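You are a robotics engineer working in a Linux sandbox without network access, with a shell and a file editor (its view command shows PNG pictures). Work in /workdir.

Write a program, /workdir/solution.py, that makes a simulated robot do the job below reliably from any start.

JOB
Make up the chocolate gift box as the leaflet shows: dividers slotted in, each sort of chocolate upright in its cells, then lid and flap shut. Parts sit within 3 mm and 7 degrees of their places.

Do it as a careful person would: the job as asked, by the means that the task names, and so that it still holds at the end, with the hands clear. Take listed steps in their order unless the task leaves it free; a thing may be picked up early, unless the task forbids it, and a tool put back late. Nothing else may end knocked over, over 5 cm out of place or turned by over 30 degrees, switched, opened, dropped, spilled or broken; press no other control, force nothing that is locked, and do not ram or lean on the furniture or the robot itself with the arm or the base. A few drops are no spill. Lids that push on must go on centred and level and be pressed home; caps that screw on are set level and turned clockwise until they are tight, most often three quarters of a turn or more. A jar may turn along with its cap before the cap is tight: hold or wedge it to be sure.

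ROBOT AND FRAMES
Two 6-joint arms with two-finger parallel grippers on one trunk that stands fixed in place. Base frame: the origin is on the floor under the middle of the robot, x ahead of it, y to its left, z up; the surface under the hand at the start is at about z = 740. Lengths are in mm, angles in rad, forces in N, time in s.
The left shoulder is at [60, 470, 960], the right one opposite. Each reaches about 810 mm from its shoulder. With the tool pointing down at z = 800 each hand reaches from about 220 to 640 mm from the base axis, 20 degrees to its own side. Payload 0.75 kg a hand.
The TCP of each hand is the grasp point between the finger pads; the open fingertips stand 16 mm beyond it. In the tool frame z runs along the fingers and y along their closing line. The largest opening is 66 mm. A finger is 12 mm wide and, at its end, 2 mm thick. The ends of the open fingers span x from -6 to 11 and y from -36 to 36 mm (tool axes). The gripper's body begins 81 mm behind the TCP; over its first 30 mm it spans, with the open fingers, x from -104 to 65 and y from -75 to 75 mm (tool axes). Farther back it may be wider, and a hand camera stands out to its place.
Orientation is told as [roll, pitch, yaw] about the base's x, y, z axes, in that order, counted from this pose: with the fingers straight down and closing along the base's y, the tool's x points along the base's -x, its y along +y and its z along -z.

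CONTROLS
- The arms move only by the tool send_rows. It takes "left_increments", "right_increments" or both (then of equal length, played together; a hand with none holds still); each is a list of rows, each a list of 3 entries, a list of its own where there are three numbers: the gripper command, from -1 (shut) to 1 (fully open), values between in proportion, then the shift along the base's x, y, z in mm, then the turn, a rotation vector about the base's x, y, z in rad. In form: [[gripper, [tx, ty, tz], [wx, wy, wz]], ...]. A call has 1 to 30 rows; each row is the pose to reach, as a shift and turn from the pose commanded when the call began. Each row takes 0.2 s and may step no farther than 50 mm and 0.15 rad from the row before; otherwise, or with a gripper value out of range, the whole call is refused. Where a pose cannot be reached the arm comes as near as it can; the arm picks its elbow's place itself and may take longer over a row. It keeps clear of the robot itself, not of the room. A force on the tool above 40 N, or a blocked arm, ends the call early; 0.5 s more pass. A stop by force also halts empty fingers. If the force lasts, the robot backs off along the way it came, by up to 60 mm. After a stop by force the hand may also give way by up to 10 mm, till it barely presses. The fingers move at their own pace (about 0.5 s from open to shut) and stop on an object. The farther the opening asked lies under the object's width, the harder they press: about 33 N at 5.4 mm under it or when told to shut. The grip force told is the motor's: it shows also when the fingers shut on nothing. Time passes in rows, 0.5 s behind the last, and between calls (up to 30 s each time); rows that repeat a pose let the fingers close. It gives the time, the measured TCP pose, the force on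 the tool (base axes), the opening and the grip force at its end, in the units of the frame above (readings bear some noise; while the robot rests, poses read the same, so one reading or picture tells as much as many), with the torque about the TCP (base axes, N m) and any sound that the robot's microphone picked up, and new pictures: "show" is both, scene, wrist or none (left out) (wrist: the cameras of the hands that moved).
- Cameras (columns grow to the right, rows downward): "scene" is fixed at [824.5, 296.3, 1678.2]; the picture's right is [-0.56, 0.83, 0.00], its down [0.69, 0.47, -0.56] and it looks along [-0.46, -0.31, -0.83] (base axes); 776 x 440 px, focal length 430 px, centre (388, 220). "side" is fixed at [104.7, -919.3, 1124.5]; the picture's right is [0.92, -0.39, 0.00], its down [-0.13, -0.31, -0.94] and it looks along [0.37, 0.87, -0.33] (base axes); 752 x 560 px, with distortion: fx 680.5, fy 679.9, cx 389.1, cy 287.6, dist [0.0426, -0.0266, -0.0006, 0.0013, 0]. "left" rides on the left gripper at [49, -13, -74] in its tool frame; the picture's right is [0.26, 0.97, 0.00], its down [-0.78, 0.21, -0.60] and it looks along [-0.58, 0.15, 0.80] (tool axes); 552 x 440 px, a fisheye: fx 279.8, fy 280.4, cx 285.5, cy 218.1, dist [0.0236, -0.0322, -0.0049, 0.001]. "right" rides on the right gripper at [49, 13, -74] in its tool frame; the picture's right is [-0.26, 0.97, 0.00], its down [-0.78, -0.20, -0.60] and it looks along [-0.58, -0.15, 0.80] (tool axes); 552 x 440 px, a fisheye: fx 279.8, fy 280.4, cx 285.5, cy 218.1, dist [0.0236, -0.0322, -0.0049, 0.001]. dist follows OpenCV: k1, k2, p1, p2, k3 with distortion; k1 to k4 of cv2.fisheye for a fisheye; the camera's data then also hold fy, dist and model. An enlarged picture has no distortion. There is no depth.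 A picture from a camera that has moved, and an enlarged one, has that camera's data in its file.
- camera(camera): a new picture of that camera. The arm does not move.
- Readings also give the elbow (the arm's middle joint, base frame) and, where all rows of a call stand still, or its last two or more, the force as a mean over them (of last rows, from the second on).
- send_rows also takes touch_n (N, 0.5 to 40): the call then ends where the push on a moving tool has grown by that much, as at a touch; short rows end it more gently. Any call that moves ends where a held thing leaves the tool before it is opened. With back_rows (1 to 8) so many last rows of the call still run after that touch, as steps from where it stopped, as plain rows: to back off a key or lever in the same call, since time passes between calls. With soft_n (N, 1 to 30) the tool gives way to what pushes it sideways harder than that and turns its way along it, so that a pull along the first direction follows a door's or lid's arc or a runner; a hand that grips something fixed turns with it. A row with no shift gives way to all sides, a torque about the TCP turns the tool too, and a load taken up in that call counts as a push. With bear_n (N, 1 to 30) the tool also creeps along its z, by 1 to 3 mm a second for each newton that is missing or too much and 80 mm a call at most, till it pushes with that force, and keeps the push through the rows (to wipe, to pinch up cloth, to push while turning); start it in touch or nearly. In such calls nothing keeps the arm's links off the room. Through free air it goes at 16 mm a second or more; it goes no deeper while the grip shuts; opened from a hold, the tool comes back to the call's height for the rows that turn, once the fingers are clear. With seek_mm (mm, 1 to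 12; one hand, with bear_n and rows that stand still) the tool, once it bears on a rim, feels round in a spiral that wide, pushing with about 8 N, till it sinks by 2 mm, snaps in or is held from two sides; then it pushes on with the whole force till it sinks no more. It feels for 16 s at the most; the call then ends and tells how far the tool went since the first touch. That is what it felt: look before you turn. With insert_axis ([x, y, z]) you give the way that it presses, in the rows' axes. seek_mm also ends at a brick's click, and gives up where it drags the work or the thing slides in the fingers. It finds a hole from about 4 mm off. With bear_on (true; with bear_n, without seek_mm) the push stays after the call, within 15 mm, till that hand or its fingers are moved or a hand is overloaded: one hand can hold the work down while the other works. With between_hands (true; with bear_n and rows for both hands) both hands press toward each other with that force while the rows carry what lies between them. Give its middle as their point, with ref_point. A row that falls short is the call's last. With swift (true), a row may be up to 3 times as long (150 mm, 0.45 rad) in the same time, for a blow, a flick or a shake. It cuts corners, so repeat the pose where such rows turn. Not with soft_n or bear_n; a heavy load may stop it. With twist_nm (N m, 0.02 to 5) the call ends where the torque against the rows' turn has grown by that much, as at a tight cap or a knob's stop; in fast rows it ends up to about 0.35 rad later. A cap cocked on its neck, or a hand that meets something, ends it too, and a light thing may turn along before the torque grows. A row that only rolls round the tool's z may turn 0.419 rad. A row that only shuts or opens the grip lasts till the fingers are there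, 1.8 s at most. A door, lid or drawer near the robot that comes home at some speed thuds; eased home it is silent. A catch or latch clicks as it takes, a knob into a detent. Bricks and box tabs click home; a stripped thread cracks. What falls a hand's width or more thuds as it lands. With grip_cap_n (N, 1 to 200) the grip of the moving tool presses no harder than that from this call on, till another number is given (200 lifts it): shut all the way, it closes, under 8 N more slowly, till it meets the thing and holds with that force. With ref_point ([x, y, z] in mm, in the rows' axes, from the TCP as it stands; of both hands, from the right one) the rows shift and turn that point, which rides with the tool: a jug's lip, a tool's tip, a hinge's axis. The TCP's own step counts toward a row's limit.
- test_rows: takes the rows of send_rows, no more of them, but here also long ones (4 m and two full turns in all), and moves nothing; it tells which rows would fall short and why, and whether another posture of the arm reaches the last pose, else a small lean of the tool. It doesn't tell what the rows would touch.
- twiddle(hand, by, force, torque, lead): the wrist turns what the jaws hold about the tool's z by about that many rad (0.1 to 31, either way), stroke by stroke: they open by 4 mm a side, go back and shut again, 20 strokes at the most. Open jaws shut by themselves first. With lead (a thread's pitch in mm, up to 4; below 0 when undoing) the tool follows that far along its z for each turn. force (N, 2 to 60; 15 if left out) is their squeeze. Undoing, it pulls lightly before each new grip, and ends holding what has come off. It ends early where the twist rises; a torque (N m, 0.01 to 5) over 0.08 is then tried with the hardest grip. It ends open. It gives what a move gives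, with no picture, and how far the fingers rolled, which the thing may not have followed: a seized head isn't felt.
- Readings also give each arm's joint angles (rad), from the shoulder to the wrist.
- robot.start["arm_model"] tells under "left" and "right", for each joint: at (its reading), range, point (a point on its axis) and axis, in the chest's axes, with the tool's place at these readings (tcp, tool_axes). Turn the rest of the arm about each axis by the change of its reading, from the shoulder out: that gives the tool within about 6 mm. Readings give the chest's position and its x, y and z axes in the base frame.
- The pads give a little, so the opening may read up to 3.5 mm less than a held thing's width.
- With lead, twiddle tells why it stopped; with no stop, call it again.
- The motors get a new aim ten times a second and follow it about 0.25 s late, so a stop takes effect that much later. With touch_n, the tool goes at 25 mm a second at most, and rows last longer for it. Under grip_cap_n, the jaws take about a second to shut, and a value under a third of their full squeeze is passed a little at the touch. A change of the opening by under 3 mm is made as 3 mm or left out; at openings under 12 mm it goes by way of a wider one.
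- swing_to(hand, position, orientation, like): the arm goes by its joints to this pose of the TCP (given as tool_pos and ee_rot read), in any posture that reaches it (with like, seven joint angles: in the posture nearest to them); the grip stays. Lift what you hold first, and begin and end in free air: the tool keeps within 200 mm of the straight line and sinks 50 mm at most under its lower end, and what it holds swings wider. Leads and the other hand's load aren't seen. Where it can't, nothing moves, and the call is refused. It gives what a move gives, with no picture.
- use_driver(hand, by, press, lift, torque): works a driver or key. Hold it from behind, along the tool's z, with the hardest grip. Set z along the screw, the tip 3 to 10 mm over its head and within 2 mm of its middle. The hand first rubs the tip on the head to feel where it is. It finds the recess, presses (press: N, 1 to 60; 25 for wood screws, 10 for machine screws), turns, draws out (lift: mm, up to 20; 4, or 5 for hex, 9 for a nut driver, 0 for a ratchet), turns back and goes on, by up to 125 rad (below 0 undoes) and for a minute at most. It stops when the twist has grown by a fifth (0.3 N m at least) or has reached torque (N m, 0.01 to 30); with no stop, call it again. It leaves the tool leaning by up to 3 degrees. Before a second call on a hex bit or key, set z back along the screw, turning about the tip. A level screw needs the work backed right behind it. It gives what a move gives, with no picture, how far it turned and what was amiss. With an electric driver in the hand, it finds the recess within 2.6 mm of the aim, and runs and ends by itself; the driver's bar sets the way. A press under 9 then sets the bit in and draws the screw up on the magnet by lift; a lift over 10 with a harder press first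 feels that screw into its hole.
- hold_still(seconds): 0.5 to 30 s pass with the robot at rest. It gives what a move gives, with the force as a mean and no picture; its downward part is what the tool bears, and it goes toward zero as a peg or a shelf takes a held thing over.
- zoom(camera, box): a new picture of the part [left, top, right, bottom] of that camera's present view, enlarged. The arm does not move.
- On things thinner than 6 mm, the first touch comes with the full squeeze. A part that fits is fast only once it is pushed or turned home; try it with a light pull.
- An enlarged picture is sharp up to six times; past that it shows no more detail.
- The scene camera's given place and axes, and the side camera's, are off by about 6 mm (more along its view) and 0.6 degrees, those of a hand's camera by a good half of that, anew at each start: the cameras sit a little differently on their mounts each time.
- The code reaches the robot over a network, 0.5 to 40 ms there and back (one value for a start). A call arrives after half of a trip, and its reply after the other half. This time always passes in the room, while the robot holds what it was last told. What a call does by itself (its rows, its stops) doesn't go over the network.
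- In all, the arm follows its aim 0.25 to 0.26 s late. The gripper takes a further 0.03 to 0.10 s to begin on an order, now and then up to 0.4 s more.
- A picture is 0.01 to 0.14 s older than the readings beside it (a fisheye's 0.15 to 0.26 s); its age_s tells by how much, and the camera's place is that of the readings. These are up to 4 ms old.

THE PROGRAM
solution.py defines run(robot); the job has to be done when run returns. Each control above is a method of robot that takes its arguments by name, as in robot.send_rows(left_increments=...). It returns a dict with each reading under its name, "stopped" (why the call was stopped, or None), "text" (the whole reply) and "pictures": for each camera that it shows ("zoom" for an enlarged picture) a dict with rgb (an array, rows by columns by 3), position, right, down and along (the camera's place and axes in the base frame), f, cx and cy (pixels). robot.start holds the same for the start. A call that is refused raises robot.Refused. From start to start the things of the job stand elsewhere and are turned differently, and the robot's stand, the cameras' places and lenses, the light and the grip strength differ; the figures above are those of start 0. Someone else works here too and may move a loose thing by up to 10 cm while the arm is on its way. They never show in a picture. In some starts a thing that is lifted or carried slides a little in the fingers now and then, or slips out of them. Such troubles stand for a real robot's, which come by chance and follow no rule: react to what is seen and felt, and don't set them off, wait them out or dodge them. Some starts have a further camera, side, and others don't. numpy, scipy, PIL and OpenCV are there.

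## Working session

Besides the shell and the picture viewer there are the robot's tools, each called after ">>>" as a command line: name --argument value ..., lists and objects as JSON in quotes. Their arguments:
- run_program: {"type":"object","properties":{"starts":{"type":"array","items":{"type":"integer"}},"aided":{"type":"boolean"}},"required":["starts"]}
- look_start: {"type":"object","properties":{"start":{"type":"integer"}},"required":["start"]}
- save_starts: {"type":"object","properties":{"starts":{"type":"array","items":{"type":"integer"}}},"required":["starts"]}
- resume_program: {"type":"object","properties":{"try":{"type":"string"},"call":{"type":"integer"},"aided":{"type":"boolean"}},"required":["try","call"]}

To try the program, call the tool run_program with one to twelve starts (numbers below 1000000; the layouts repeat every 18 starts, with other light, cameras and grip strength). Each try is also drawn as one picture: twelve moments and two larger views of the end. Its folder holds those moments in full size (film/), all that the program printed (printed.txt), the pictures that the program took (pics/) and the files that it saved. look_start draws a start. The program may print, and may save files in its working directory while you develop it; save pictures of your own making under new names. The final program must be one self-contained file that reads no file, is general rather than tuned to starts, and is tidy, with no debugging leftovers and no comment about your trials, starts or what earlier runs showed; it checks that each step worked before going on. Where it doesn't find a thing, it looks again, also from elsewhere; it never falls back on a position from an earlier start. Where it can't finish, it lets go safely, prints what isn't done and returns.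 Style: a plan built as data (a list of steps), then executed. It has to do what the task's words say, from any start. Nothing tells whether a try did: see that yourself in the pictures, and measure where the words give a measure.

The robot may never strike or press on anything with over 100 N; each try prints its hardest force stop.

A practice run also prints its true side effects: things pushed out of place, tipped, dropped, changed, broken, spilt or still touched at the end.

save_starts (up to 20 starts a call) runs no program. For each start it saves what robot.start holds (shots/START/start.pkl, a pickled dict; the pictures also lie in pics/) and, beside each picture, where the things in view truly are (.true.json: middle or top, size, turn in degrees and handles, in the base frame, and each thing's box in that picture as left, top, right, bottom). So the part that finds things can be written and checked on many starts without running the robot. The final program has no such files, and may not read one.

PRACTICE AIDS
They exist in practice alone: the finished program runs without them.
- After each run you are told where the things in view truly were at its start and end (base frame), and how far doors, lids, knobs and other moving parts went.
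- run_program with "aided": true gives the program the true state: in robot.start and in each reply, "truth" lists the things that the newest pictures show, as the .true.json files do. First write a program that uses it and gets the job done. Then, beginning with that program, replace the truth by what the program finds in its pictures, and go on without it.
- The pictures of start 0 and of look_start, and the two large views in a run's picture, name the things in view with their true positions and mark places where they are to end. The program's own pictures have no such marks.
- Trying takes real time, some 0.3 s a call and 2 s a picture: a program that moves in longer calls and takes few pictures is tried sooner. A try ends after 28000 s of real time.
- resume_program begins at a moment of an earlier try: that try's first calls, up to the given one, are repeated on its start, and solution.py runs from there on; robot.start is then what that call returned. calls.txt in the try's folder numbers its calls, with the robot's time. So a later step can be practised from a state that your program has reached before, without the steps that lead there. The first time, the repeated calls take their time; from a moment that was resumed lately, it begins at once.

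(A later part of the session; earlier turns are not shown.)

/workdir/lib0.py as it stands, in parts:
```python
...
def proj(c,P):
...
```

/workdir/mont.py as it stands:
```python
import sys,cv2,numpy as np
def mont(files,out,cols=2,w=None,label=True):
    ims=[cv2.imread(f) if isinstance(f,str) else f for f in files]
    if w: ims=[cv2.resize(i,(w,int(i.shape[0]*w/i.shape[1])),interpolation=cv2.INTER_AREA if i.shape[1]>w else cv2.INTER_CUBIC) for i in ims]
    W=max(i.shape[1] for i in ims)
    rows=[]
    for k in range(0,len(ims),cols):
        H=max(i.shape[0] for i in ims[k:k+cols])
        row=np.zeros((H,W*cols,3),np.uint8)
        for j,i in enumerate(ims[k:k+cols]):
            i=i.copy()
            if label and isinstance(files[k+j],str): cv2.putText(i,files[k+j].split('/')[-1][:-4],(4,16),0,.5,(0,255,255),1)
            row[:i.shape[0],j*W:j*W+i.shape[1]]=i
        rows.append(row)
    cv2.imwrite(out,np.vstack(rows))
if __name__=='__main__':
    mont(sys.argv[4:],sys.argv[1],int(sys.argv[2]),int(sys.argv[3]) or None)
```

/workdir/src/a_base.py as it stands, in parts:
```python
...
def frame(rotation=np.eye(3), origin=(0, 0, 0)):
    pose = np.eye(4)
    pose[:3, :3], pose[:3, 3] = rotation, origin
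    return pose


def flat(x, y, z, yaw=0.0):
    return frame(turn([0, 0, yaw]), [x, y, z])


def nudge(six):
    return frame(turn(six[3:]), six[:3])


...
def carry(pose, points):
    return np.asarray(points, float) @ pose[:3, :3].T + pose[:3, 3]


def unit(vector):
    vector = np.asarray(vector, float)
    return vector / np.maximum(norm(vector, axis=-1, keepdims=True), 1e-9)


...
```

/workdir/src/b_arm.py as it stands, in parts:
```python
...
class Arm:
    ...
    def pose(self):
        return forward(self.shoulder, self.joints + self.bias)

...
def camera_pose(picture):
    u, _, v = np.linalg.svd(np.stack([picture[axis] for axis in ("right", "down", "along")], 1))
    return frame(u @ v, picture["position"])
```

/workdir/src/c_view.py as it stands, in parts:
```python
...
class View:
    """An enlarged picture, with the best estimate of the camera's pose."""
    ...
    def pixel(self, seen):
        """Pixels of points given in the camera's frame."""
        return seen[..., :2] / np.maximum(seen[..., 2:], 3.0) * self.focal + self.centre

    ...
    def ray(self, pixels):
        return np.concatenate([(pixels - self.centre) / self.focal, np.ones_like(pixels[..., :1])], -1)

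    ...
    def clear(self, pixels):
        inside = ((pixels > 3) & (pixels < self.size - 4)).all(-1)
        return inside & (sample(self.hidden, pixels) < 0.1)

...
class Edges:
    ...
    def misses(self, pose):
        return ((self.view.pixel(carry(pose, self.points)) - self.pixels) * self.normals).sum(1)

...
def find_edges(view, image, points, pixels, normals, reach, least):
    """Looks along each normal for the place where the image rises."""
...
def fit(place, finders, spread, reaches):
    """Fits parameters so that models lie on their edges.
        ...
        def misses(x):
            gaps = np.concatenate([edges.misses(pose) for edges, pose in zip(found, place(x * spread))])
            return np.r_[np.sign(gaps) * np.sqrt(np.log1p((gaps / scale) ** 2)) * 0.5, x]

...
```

View /workdir/v/a.png

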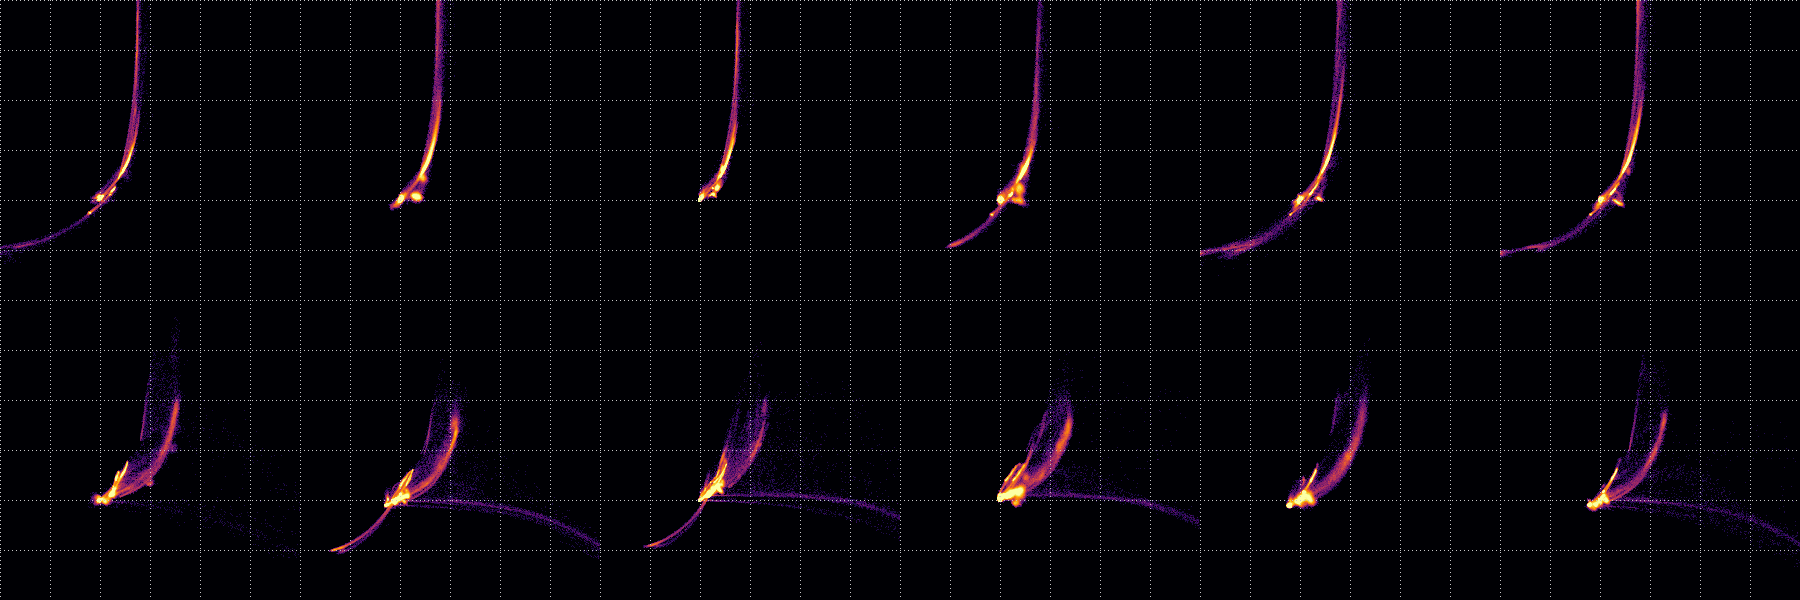

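```bash
cd /workdir && cat > src/d_solids.py <<'E'


# ------------------------------------------------------------------ the box and its dividers

BLUE, PLAIN, GOLD = 1, 0, -1


@dataclass
class Solid:
    """Blocks (low and high corner), the tone of their faces along x, y and z, and points on edges."""
    blocks: np.ndarray
    tones: np.ndarray
    points: np.ndarray
    directions: np.ndarray

    def cast(self, pose, rays):
        """Distance along each camera ray, and the tone that it meets."""
        eye, rays = inv(pose)[:3, 3], rays @ pose[:3, :3]
        crossings = (self.blocks - eye)[None] / np.where(abs(rays) < 1e-9, 1e-9, rays)[:, None, None]
        entries = crossings.min(2)
        near, far = entries.max(2), crossings.max(2).min(2)
        near = np.where((far >= near) & (near > 0), near, np.inf)
        rows, block = np.arange(len(rays)), near.argmin(1)
        tone = self.tones[block, entries[rows, block].argmax(1)]
        return near[rows, block], np.where(np.isfinite(near[rows, block]), tone, PLAIN)


def solid(blocks, tones, outlines, spacing=4.0):
    points, directions = [], []
    for outline in outlines:
        for a, b in zip(np.array(outline, float), np.array(outline[1:], float)):
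            count = max(2, int(norm(b - a) / spacing))
            points += [a + (b - a) * (k + 1) / (count + 1) for k in range(count)]
            directions += [unit(b - a)] * count
    return Solid(np.array(blocks, float), np.array([np.broadcast_to(tone, 3) for tone in tones]),
                 np.array(points), np.array(directions))


def ring(x, y, wide, low, high):
    """The four blocks of a rectangular frame."""
    return [[[-x, -y, low], [x, wide - y, high]], [[-x, y - wide, low], [x, y, high]],
            [[-x, -y, low], [wide - x, y, high]], [[x - wide, -y, low], [x, y, high]]]


def loop(x, y, z):
    return [[x, y, z], [x, -y, z], [-x, -y, z], [-x, y, z], [x, y, z]]


# The box's frame: origin on the table, x along its length, y toward the hinge.
HALF_X, HALF_Y, RIM, WALL, LINER_TOP, FLOOR, PITCH = 87.0, 66.8, 34.2, 3.4, 26.1, 3.5, 41.0
BOX = solid(ring(HALF_X, HALF_Y, WALL, 0, RIM) + ring(HALF_X - WALL, HALF_Y - WALL, 3.2, 0, LINER_TOP)
            + [[[WALL - HALF_X, WALL - HALF_Y, 0], [HALF_X - WALL, HALF_Y - WALL, FLOOR]]],
            [BLUE] * 4 + [PLAIN] * 5,
            [loop(HALF_X, HALF_Y, RIM)[:4], loop(HALF_X, HALF_Y, 0), loop(HALF_X - WALL, HALF_Y - WALL, RIM),
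             loop(HALF_X - WALL, HALF_Y - WALL, LINER_TOP)]
            + [[[x, y, 0], [x, y, RIM]] for x, y, _ in loop(HALF_X, HALF_Y, 0)[:4]])
LID = solid(ring(HALF_X, HALF_Y, 12.0, 0, 2.5), [(PLAIN, PLAIN, BLUE)] * 4,
            [loop(x, y, z) for x, y in ((HALF_X, HALF_Y), (HALF_X - 12, HALF_Y - 12)) for z in (0, 2.5)], 6.0)
FLAP = solid([[[-HALF_X, -32, 0], [HALF_X, 0, 2]]], [BLUE],
             [[[-HALF_X, 0, z], [-HALF_X, -32, z], [HALF_X, -32, z], [HALF_X, 0, z]] for z in (0, 2)], 6.0)
LID_OPEN, FLAP_OPEN, FLAP_SHUT = 2.05, 0.2, np.pi / 2


def lid_pose(angle):
    return nudge([0, HALF_Y, RIM + 0.8, -angle, 0, 0]) @ flat(0, -HALF_Y, 0)


def flap_pose(lid_angle, angle):
    return lid_pose(lid_angle) @ nudge([0, -HALF_Y, 0, angle, 0, 0])


def solid_edges(view, model, pose, reach, beside=()):
    """Finds a solid's visible edges between different tones; beside lists other (solid, pose) pairs."""
    def cast(rays):
        distances, tones = np.transpose([other.cast(where, rays) for other, where in ((model, pose), *beside)],
                                        (1, 0, 2))
        return distances.min(0), tones[distances.argmin(0), np.arange(len(rays))]

    seen = carry(pose, model.points)
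    pixels = view.pixel(seen)
    normals = unit(view.pixel(carry(pose, model.points + 0.1 * model.directions)) - pixels)[:, ::-1] * [1, -1]
    keep = np.flatnonzero((seen[:, 2] > 15) & view.clear(pixels))
    seen, pixels, normals = seen[keep], pixels[keep], normals[keep]
    step = cast(view.ray(pixels + 1.2 * normals))[1] - cast(view.ray(pixels - 1.2 * normals))[1]
    shown = (cast(seen)[0] > 1 - 0.4 / seen[:, 2]) & (step != 0)
    return find_edges(view, view.tone, model.points[keep][shown], pixels[shown],
                      (normals * np.sign(step)[:, None])[shown], reach, 0.09)
E
cat > t9.py <<'E'
import pickle,sys,json,glob
exec(''.join(open('src/'+f).read() for f in('a_base.py','b_arm.py','c_view.py','d_solids.py')))
from mont import mont
np.set_printoptions(precision=2,suppress=True,linewidth=170)
def load(f):
    j=json.load(open(f+'.json'));j['rgb']=cv2.imread(f+'.png')[:,:,::-1];return View(j,camera_pose(j))
def draw(v,items,k=1.4):
    im=cv2.resize(np.sqrt(v.rgb[:,:,::-1]/255)*255,None,fx=k,fy=k).astype(np.uint8)
    for m,p in items:
        for u in v.pixel(carry(p,m.points)): cv2.circle(im,tuple(((u+.5)*k-.5).round().astype(int).tolist()),1,(0,0,255),-1)
    return im
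ims=[]
for f,B,la,fa in (('runs/015_start0/pics/038_zoom',flat(363,25,740,np.radians(-89)),2.05,.2),('runs/016_start0/pics/067_zoom',flat(359,16,740,np.radians(-88)),0,.2),('runs/016_start0/pics/085_zoom',flat(374,16,740,np.radians(-89)),0,1.57)):
    v=load(f);M=inv(v.pose)@B
    def parts(M,a,b): return [(BOX,M),(LID,M@lid_pose(a)),(FLAP,M@flap_pose(a,b))]
    P=parts(M,la,fa)
    x,d,fo=fit(lambda x:[M@nudge(x)],[lambda p,r:solid_edges(v,BOX,p,r,parts(p,la,fa)[1:])],[20,20,20,.03,.03,.03],(40,25,14,7,4,3))
    M=M@nudge(x)
    y,d,fo=fit(lambda y:[p for m,p in parts(M,la+y[0],fa+y[1])[1:]],[lambda p,r:solid_edges(v,LID,p,r,[(BOX,M)]),lambda p,r:solid_edges(v,FLAP,p,r,[(BOX,M)])],[.2,.3],(25,14,7,4))
    print(x,la+y[0],fa+y[1])
    ims.append(draw(v,parts(M,la+y[0],fa+y[1])))
mont(ims,'v/a.png',2)
E
python3 t9.py
```

```text
[-3.22  8.06 -6.86  0.    0.   -0.01] 2.0847405815965274 -0.18920165717853166
[16.16  0.53  6.36 -0.    0.05  0.01] -0.01266722874110248 -0.08347909214493238
[15.27  6.05  5.89 -0.    0.05  0.  ] -0.009554885090481515 1.3865244499500455
```

View /workdir/v/a.png

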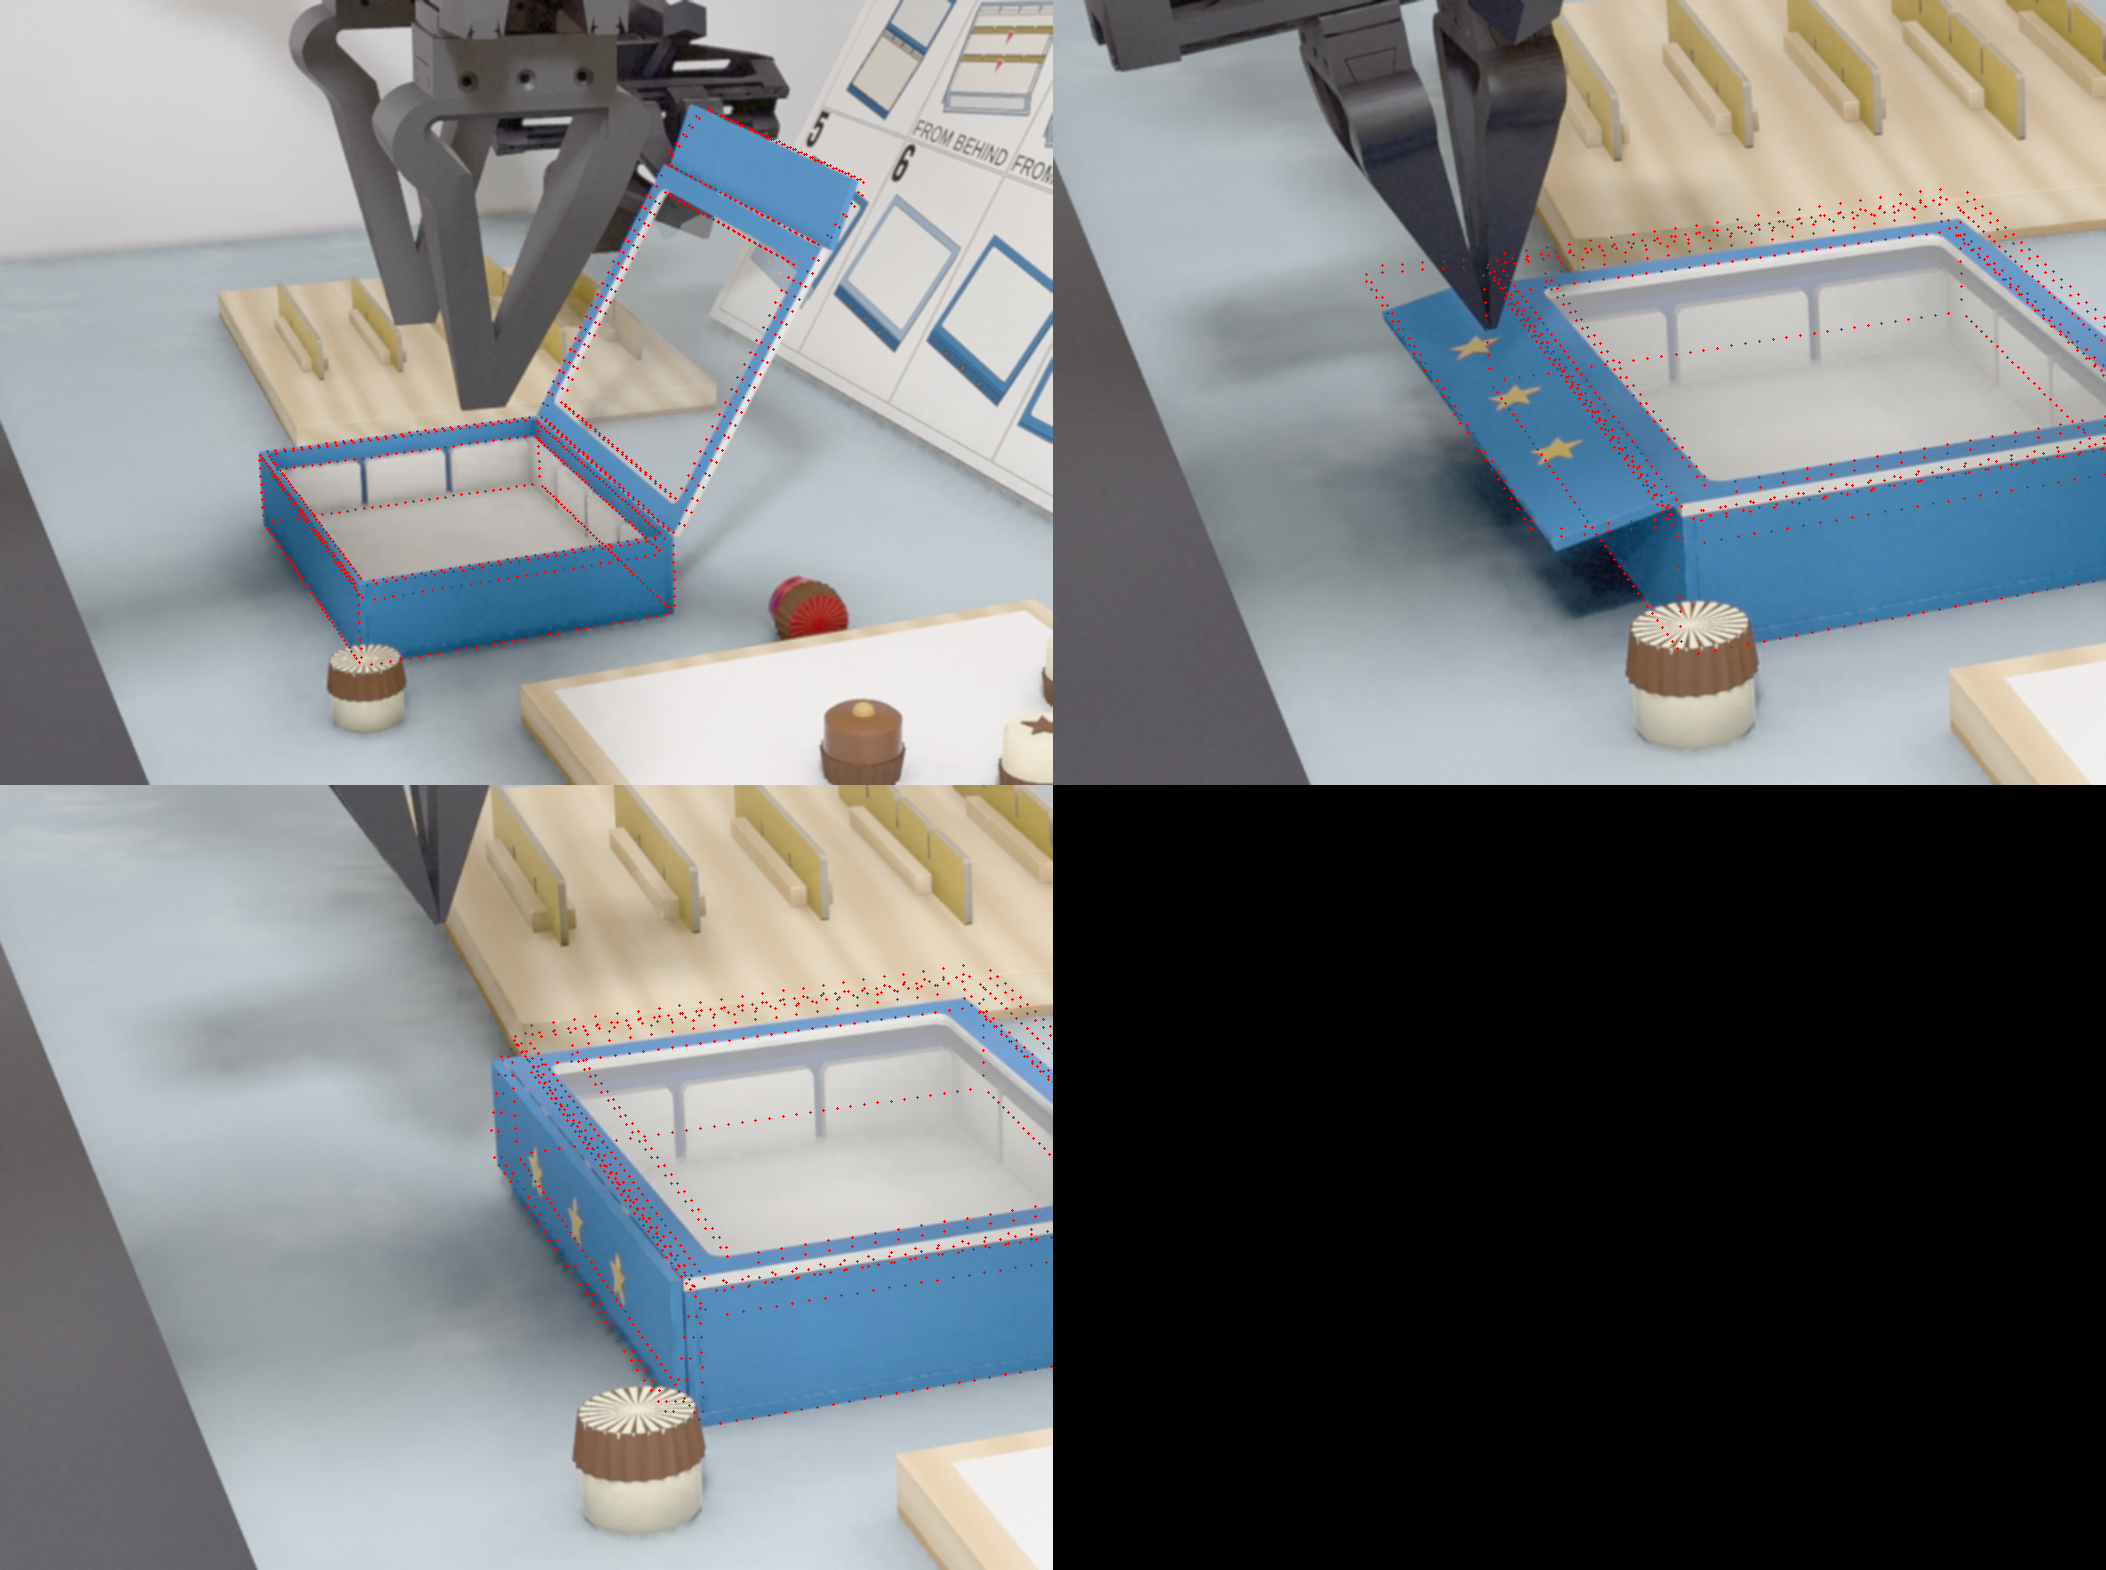

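```bash
cd /workdir && cat >> t9.py <<'E'
def mk(g):
    sx,fy,by,th,fx,fl,ft,hz,hy,ext=g
    y0,y1=-HALF_Y-ext,HALF_Y
    bl=[[[-HALF_X,y0,0],[HALF_X,y0+fy,th]],[[-HALF_X,y1-by,0],[HALF_X,y1,th]],[[-HALF_X,y0,0],[sx-HALF_X,y1,th]],[[HALF_X-sx,y0,0],[HALF_X,y1,th]]]
    lp=lambda x,a,b,z:[[x,a,z],[x,b,z],[-x,b,z],[-x,a,z],[x,a,z]]
    ol=[lp(x,a,b,z) for x,a,b in((HALF_X,y0,y1),(HALF_X-sx,y0+fy,y1-by)) for z in(0,th)]
    def S(bl,t,ol):
        P=[];Dd=[]
        for o in ol:
            for a,b in zip(np.array(o,float),np.array(o[1:],float)):
                for k in range(12): P.append(a+(b-a)*(k+1)/13);Dd.append(unit(b-a))
        return Solid(np.array(bl),np.array([np.broadcast_to(x,3) for x in t]),np.array(P),np.array(Dd))
    return S(bl,[(0,0,1)]*4,ol),S([[[-fx,-fl,0],[fx,0,ft]]],[1],[[[-fx,0,z],[-fx,-fl,z],[fx,-fl,z],[fx,0,z]] for z in(0,ft)])
def poses(g,M,a,b):
    Lp=M@nudge([0,HALF_Y+g[8],RIM+g[7],-a,0,0])@flat(0,-HALF_Y,0); return Lp,Lp@nudge([0,-HALF_Y-g[9],0,b,0,0])
g=np.array([11,13,13,3,85,30,2.5,.8,0,0.])
cases=[('runs/015_start0/pics/038_zoom',flat(363,25,740,np.radians(-89)),2.085,-.19),('runs/016_start0/pics/067_zoom',flat(359,16,740,np.radians(-88)),0,.15),('runs/016_start0/pics/085_zoom',flat(374,16,740,np.radians(-89)),0,1.57),('runs/015_start0/pics/052_zoom',flat(359,16,740,np.radians(-88)),0,.15),('runs/013_start0/pics/026_zoom',flat(363,25,740,np.radians(-89)),2.085,-.19)]
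V=[load(c[0]) for c in cases];M0=[inv(v.pose)@c[1]@nudge([-3.2,8,-6.9,0,0,-.008]) for v,c in zip(V,cases)]
z=np.zeros(10+8*len(V))
def un(z,k): x=z[10+8*k:18+8*k];return M0[k]@nudge(x[:6]*[1,1,1,.005,.005,.005]),cases[k][2]+x[6]*.01*(cases[k][2]>0),cases[k][3]+x[7]*.03
for reach in (14,8,5,3,3):
    gg=g+z[:10];Ld,Fl=mk(gg);F=[]
    for k,v in enumerate(V):
        M,a,b=un(z,k);Lp,Fp=poses(gg,M,a,b);al=[(BOX,M),(Ld,Lp),(Fl,Fp)]
        es=[solid_edges(v,m,p,reach,al[:i]+al[i+1:]) for i,(m,p) in enumerate(al)]
        F.append([(e,[np.argmin(norm(m.points-p,axis=1)) for p in e.points]) for e,(m,_) in zip(es,al)])
    def res(z):
        gg=g+z[:10];Ld,Fl=mk(gg);r=[z*.15]
        for k in range(len(V)):
            M,a,b=un(z,k)
            for (e,ix),m,p in zip(F[k],(BOX,Ld,Fl),(M,*poses(gg,M,a,b))):
                if len(ix): e.points=m.points[ix];r.append(e.misses(p))
        return np.concatenate(r)
    r=least_squares(res,z,loss='cauchy',f_scale=max(.5,reach/6),max_nfev=6);z=r.x;print(g+z[:10],np.median(abs(r.fun)),[np.round(un(z,k)[1:],2) for k in range(len(V))])
gg=g+z[:10];Ld,Fl=mk(gg)
mont([draw(V[k],zip((BOX,Ld,Fl),(un(z,k)[0],*poses(gg,*un(z,k)))),1.2) for k in (0,1)],'v/a.png',2)
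E
python3 t9.py | tail -2
```

```text
[ 8.82  8.43  9.57  3.66 84.21 31.27  7.13  0.84 -0.24 -1.66] 0.19034614300445968 [array([2.09, 0.14]), array([0.  , 0.16]), array([0.  , 1.69]), array([0.  , 0.18]), array([ 2.1 , -0.23])]
[ 8.84  7.75  9.54  3.63 83.24 31.76  7.97  0.84 -0.17 -2.42] 0.1910759886404494 [array([2.09, 0.15]), array([0.  , 0.17]), array([0.  , 1.71]), array([0. , 0.2]), array([ 2.1, -0.2])]
```

View /workdir/v/a.png

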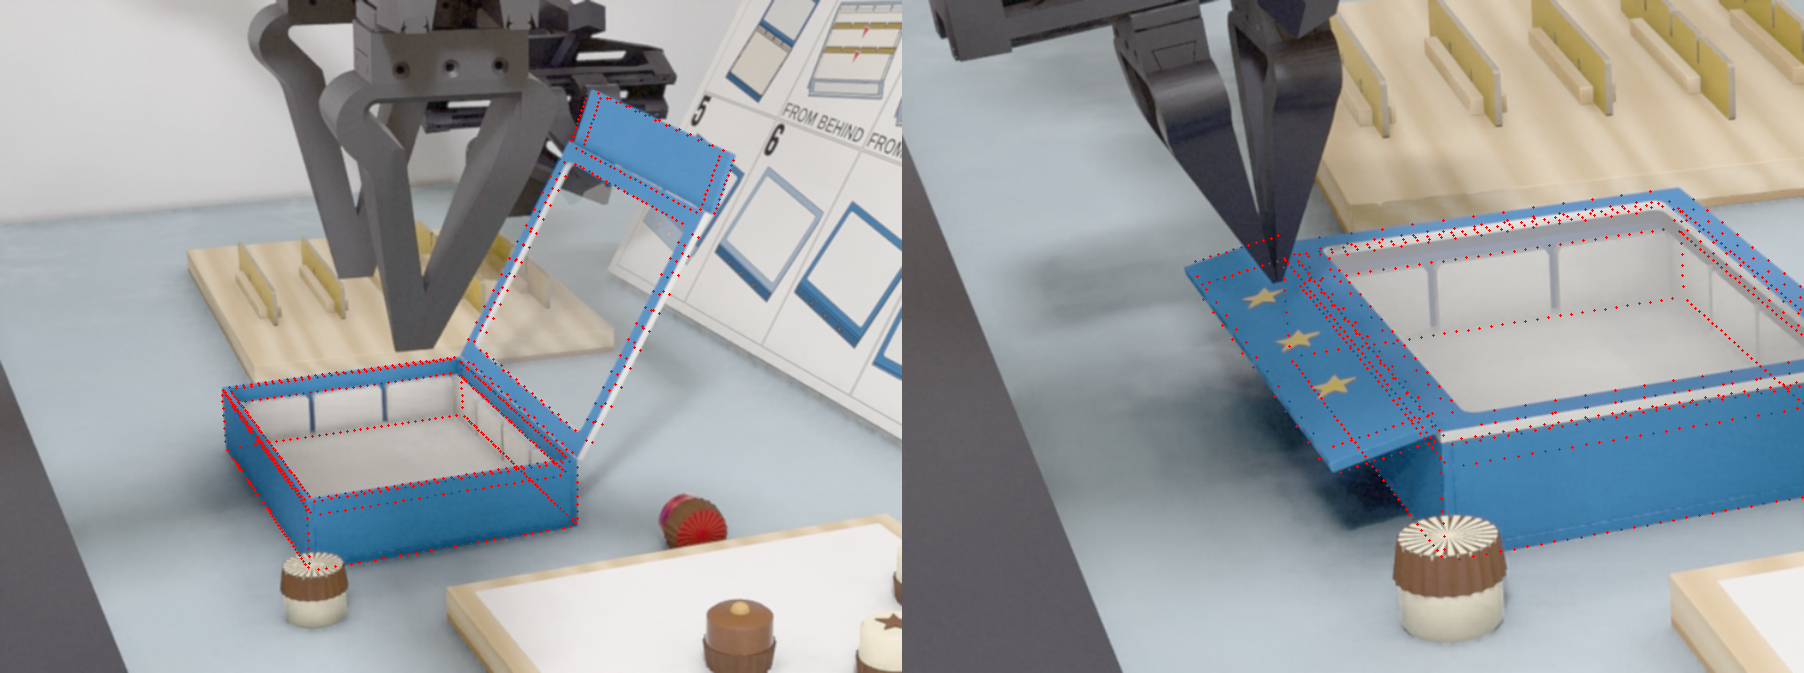

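```bash
cd /workdir && python3 - <<'E'
s=open('src/d_solids.py').read()
a=s.index('LID = solid');b=s.index('def solid_edges')
s=s[:a]+'''LID = solid(ring(HALF_X, HALF_Y, 9.0, 0, 3.4), [(PLAIN, PLAIN, BLUE)] * 4,
            [loop(x, y, z) for x, y in ((HALF_X, HALF_Y), (HALF_X - 9, HALF_Y - 9)) for z in (0, 3.4)], 8.0)
FLAP = solid([[[-86, -31, 0], [86, 0, 2.5]]], [BLUE],
             [[[-86, 0, z], [-86, -31, z], [86, -31, z], [86, 0, z]] for z in (0, 2.5)], 8.0)
LID_OPEN, FLAP_SHUT = 2.09, np.pi / 2


def lid_pose(angle):
    return nudge([0, HALF_Y, RIM + 0.8, -angle, 0, 0]) @ flat(0, -HALF_Y, 0)


def flap_pose(lid_angle, angle):
    return lid_pose(lid_angle) @ nudge([0, -HALF_Y, 1.5, angle, 0, 0])


'''+s[b:]
open('src/d_solids.py','w').write(s)
E
cat > t10.py <<'E'
import pickle,numpy as np,cv2
from lib0 import proj
from mont import mont
ims=[]
for s in range(18):
    S=pickle.load(open(f'shots/{s}/start.pkl','rb'));c=S['pictures']['scene']
    xs=np.arange(820,150,-3.);ys=np.arange(600,-560,-3.)
    P=np.stack(list(np.meshgrid(xs,ys,indexing='ij'))+[np.full((len(xs),len(ys)),745.)],-1)
    uv=proj(c,P.reshape(-1,3)).reshape(len(xs),len(ys),2).astype(np.float32)
    im=cv2.remap(c['rgb'][:,:,::-1].copy(),uv,None,cv2.INTER_LINEAR)
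    for x in range(200,801,100): im[int((820-x)/3),::5]=(0,255,255)
    for y in range(-500,501,100): im[::5,int((600-y)/3)]=(0,255,255) if y else (0,0,255)
    cv2.putText(im,str(s),(4,16),0,.6,(0,255,0),2);ims.append(im)
mont(ims,'v/a.png',5)
E
python3 t10.py
```

```text
(no output)
```

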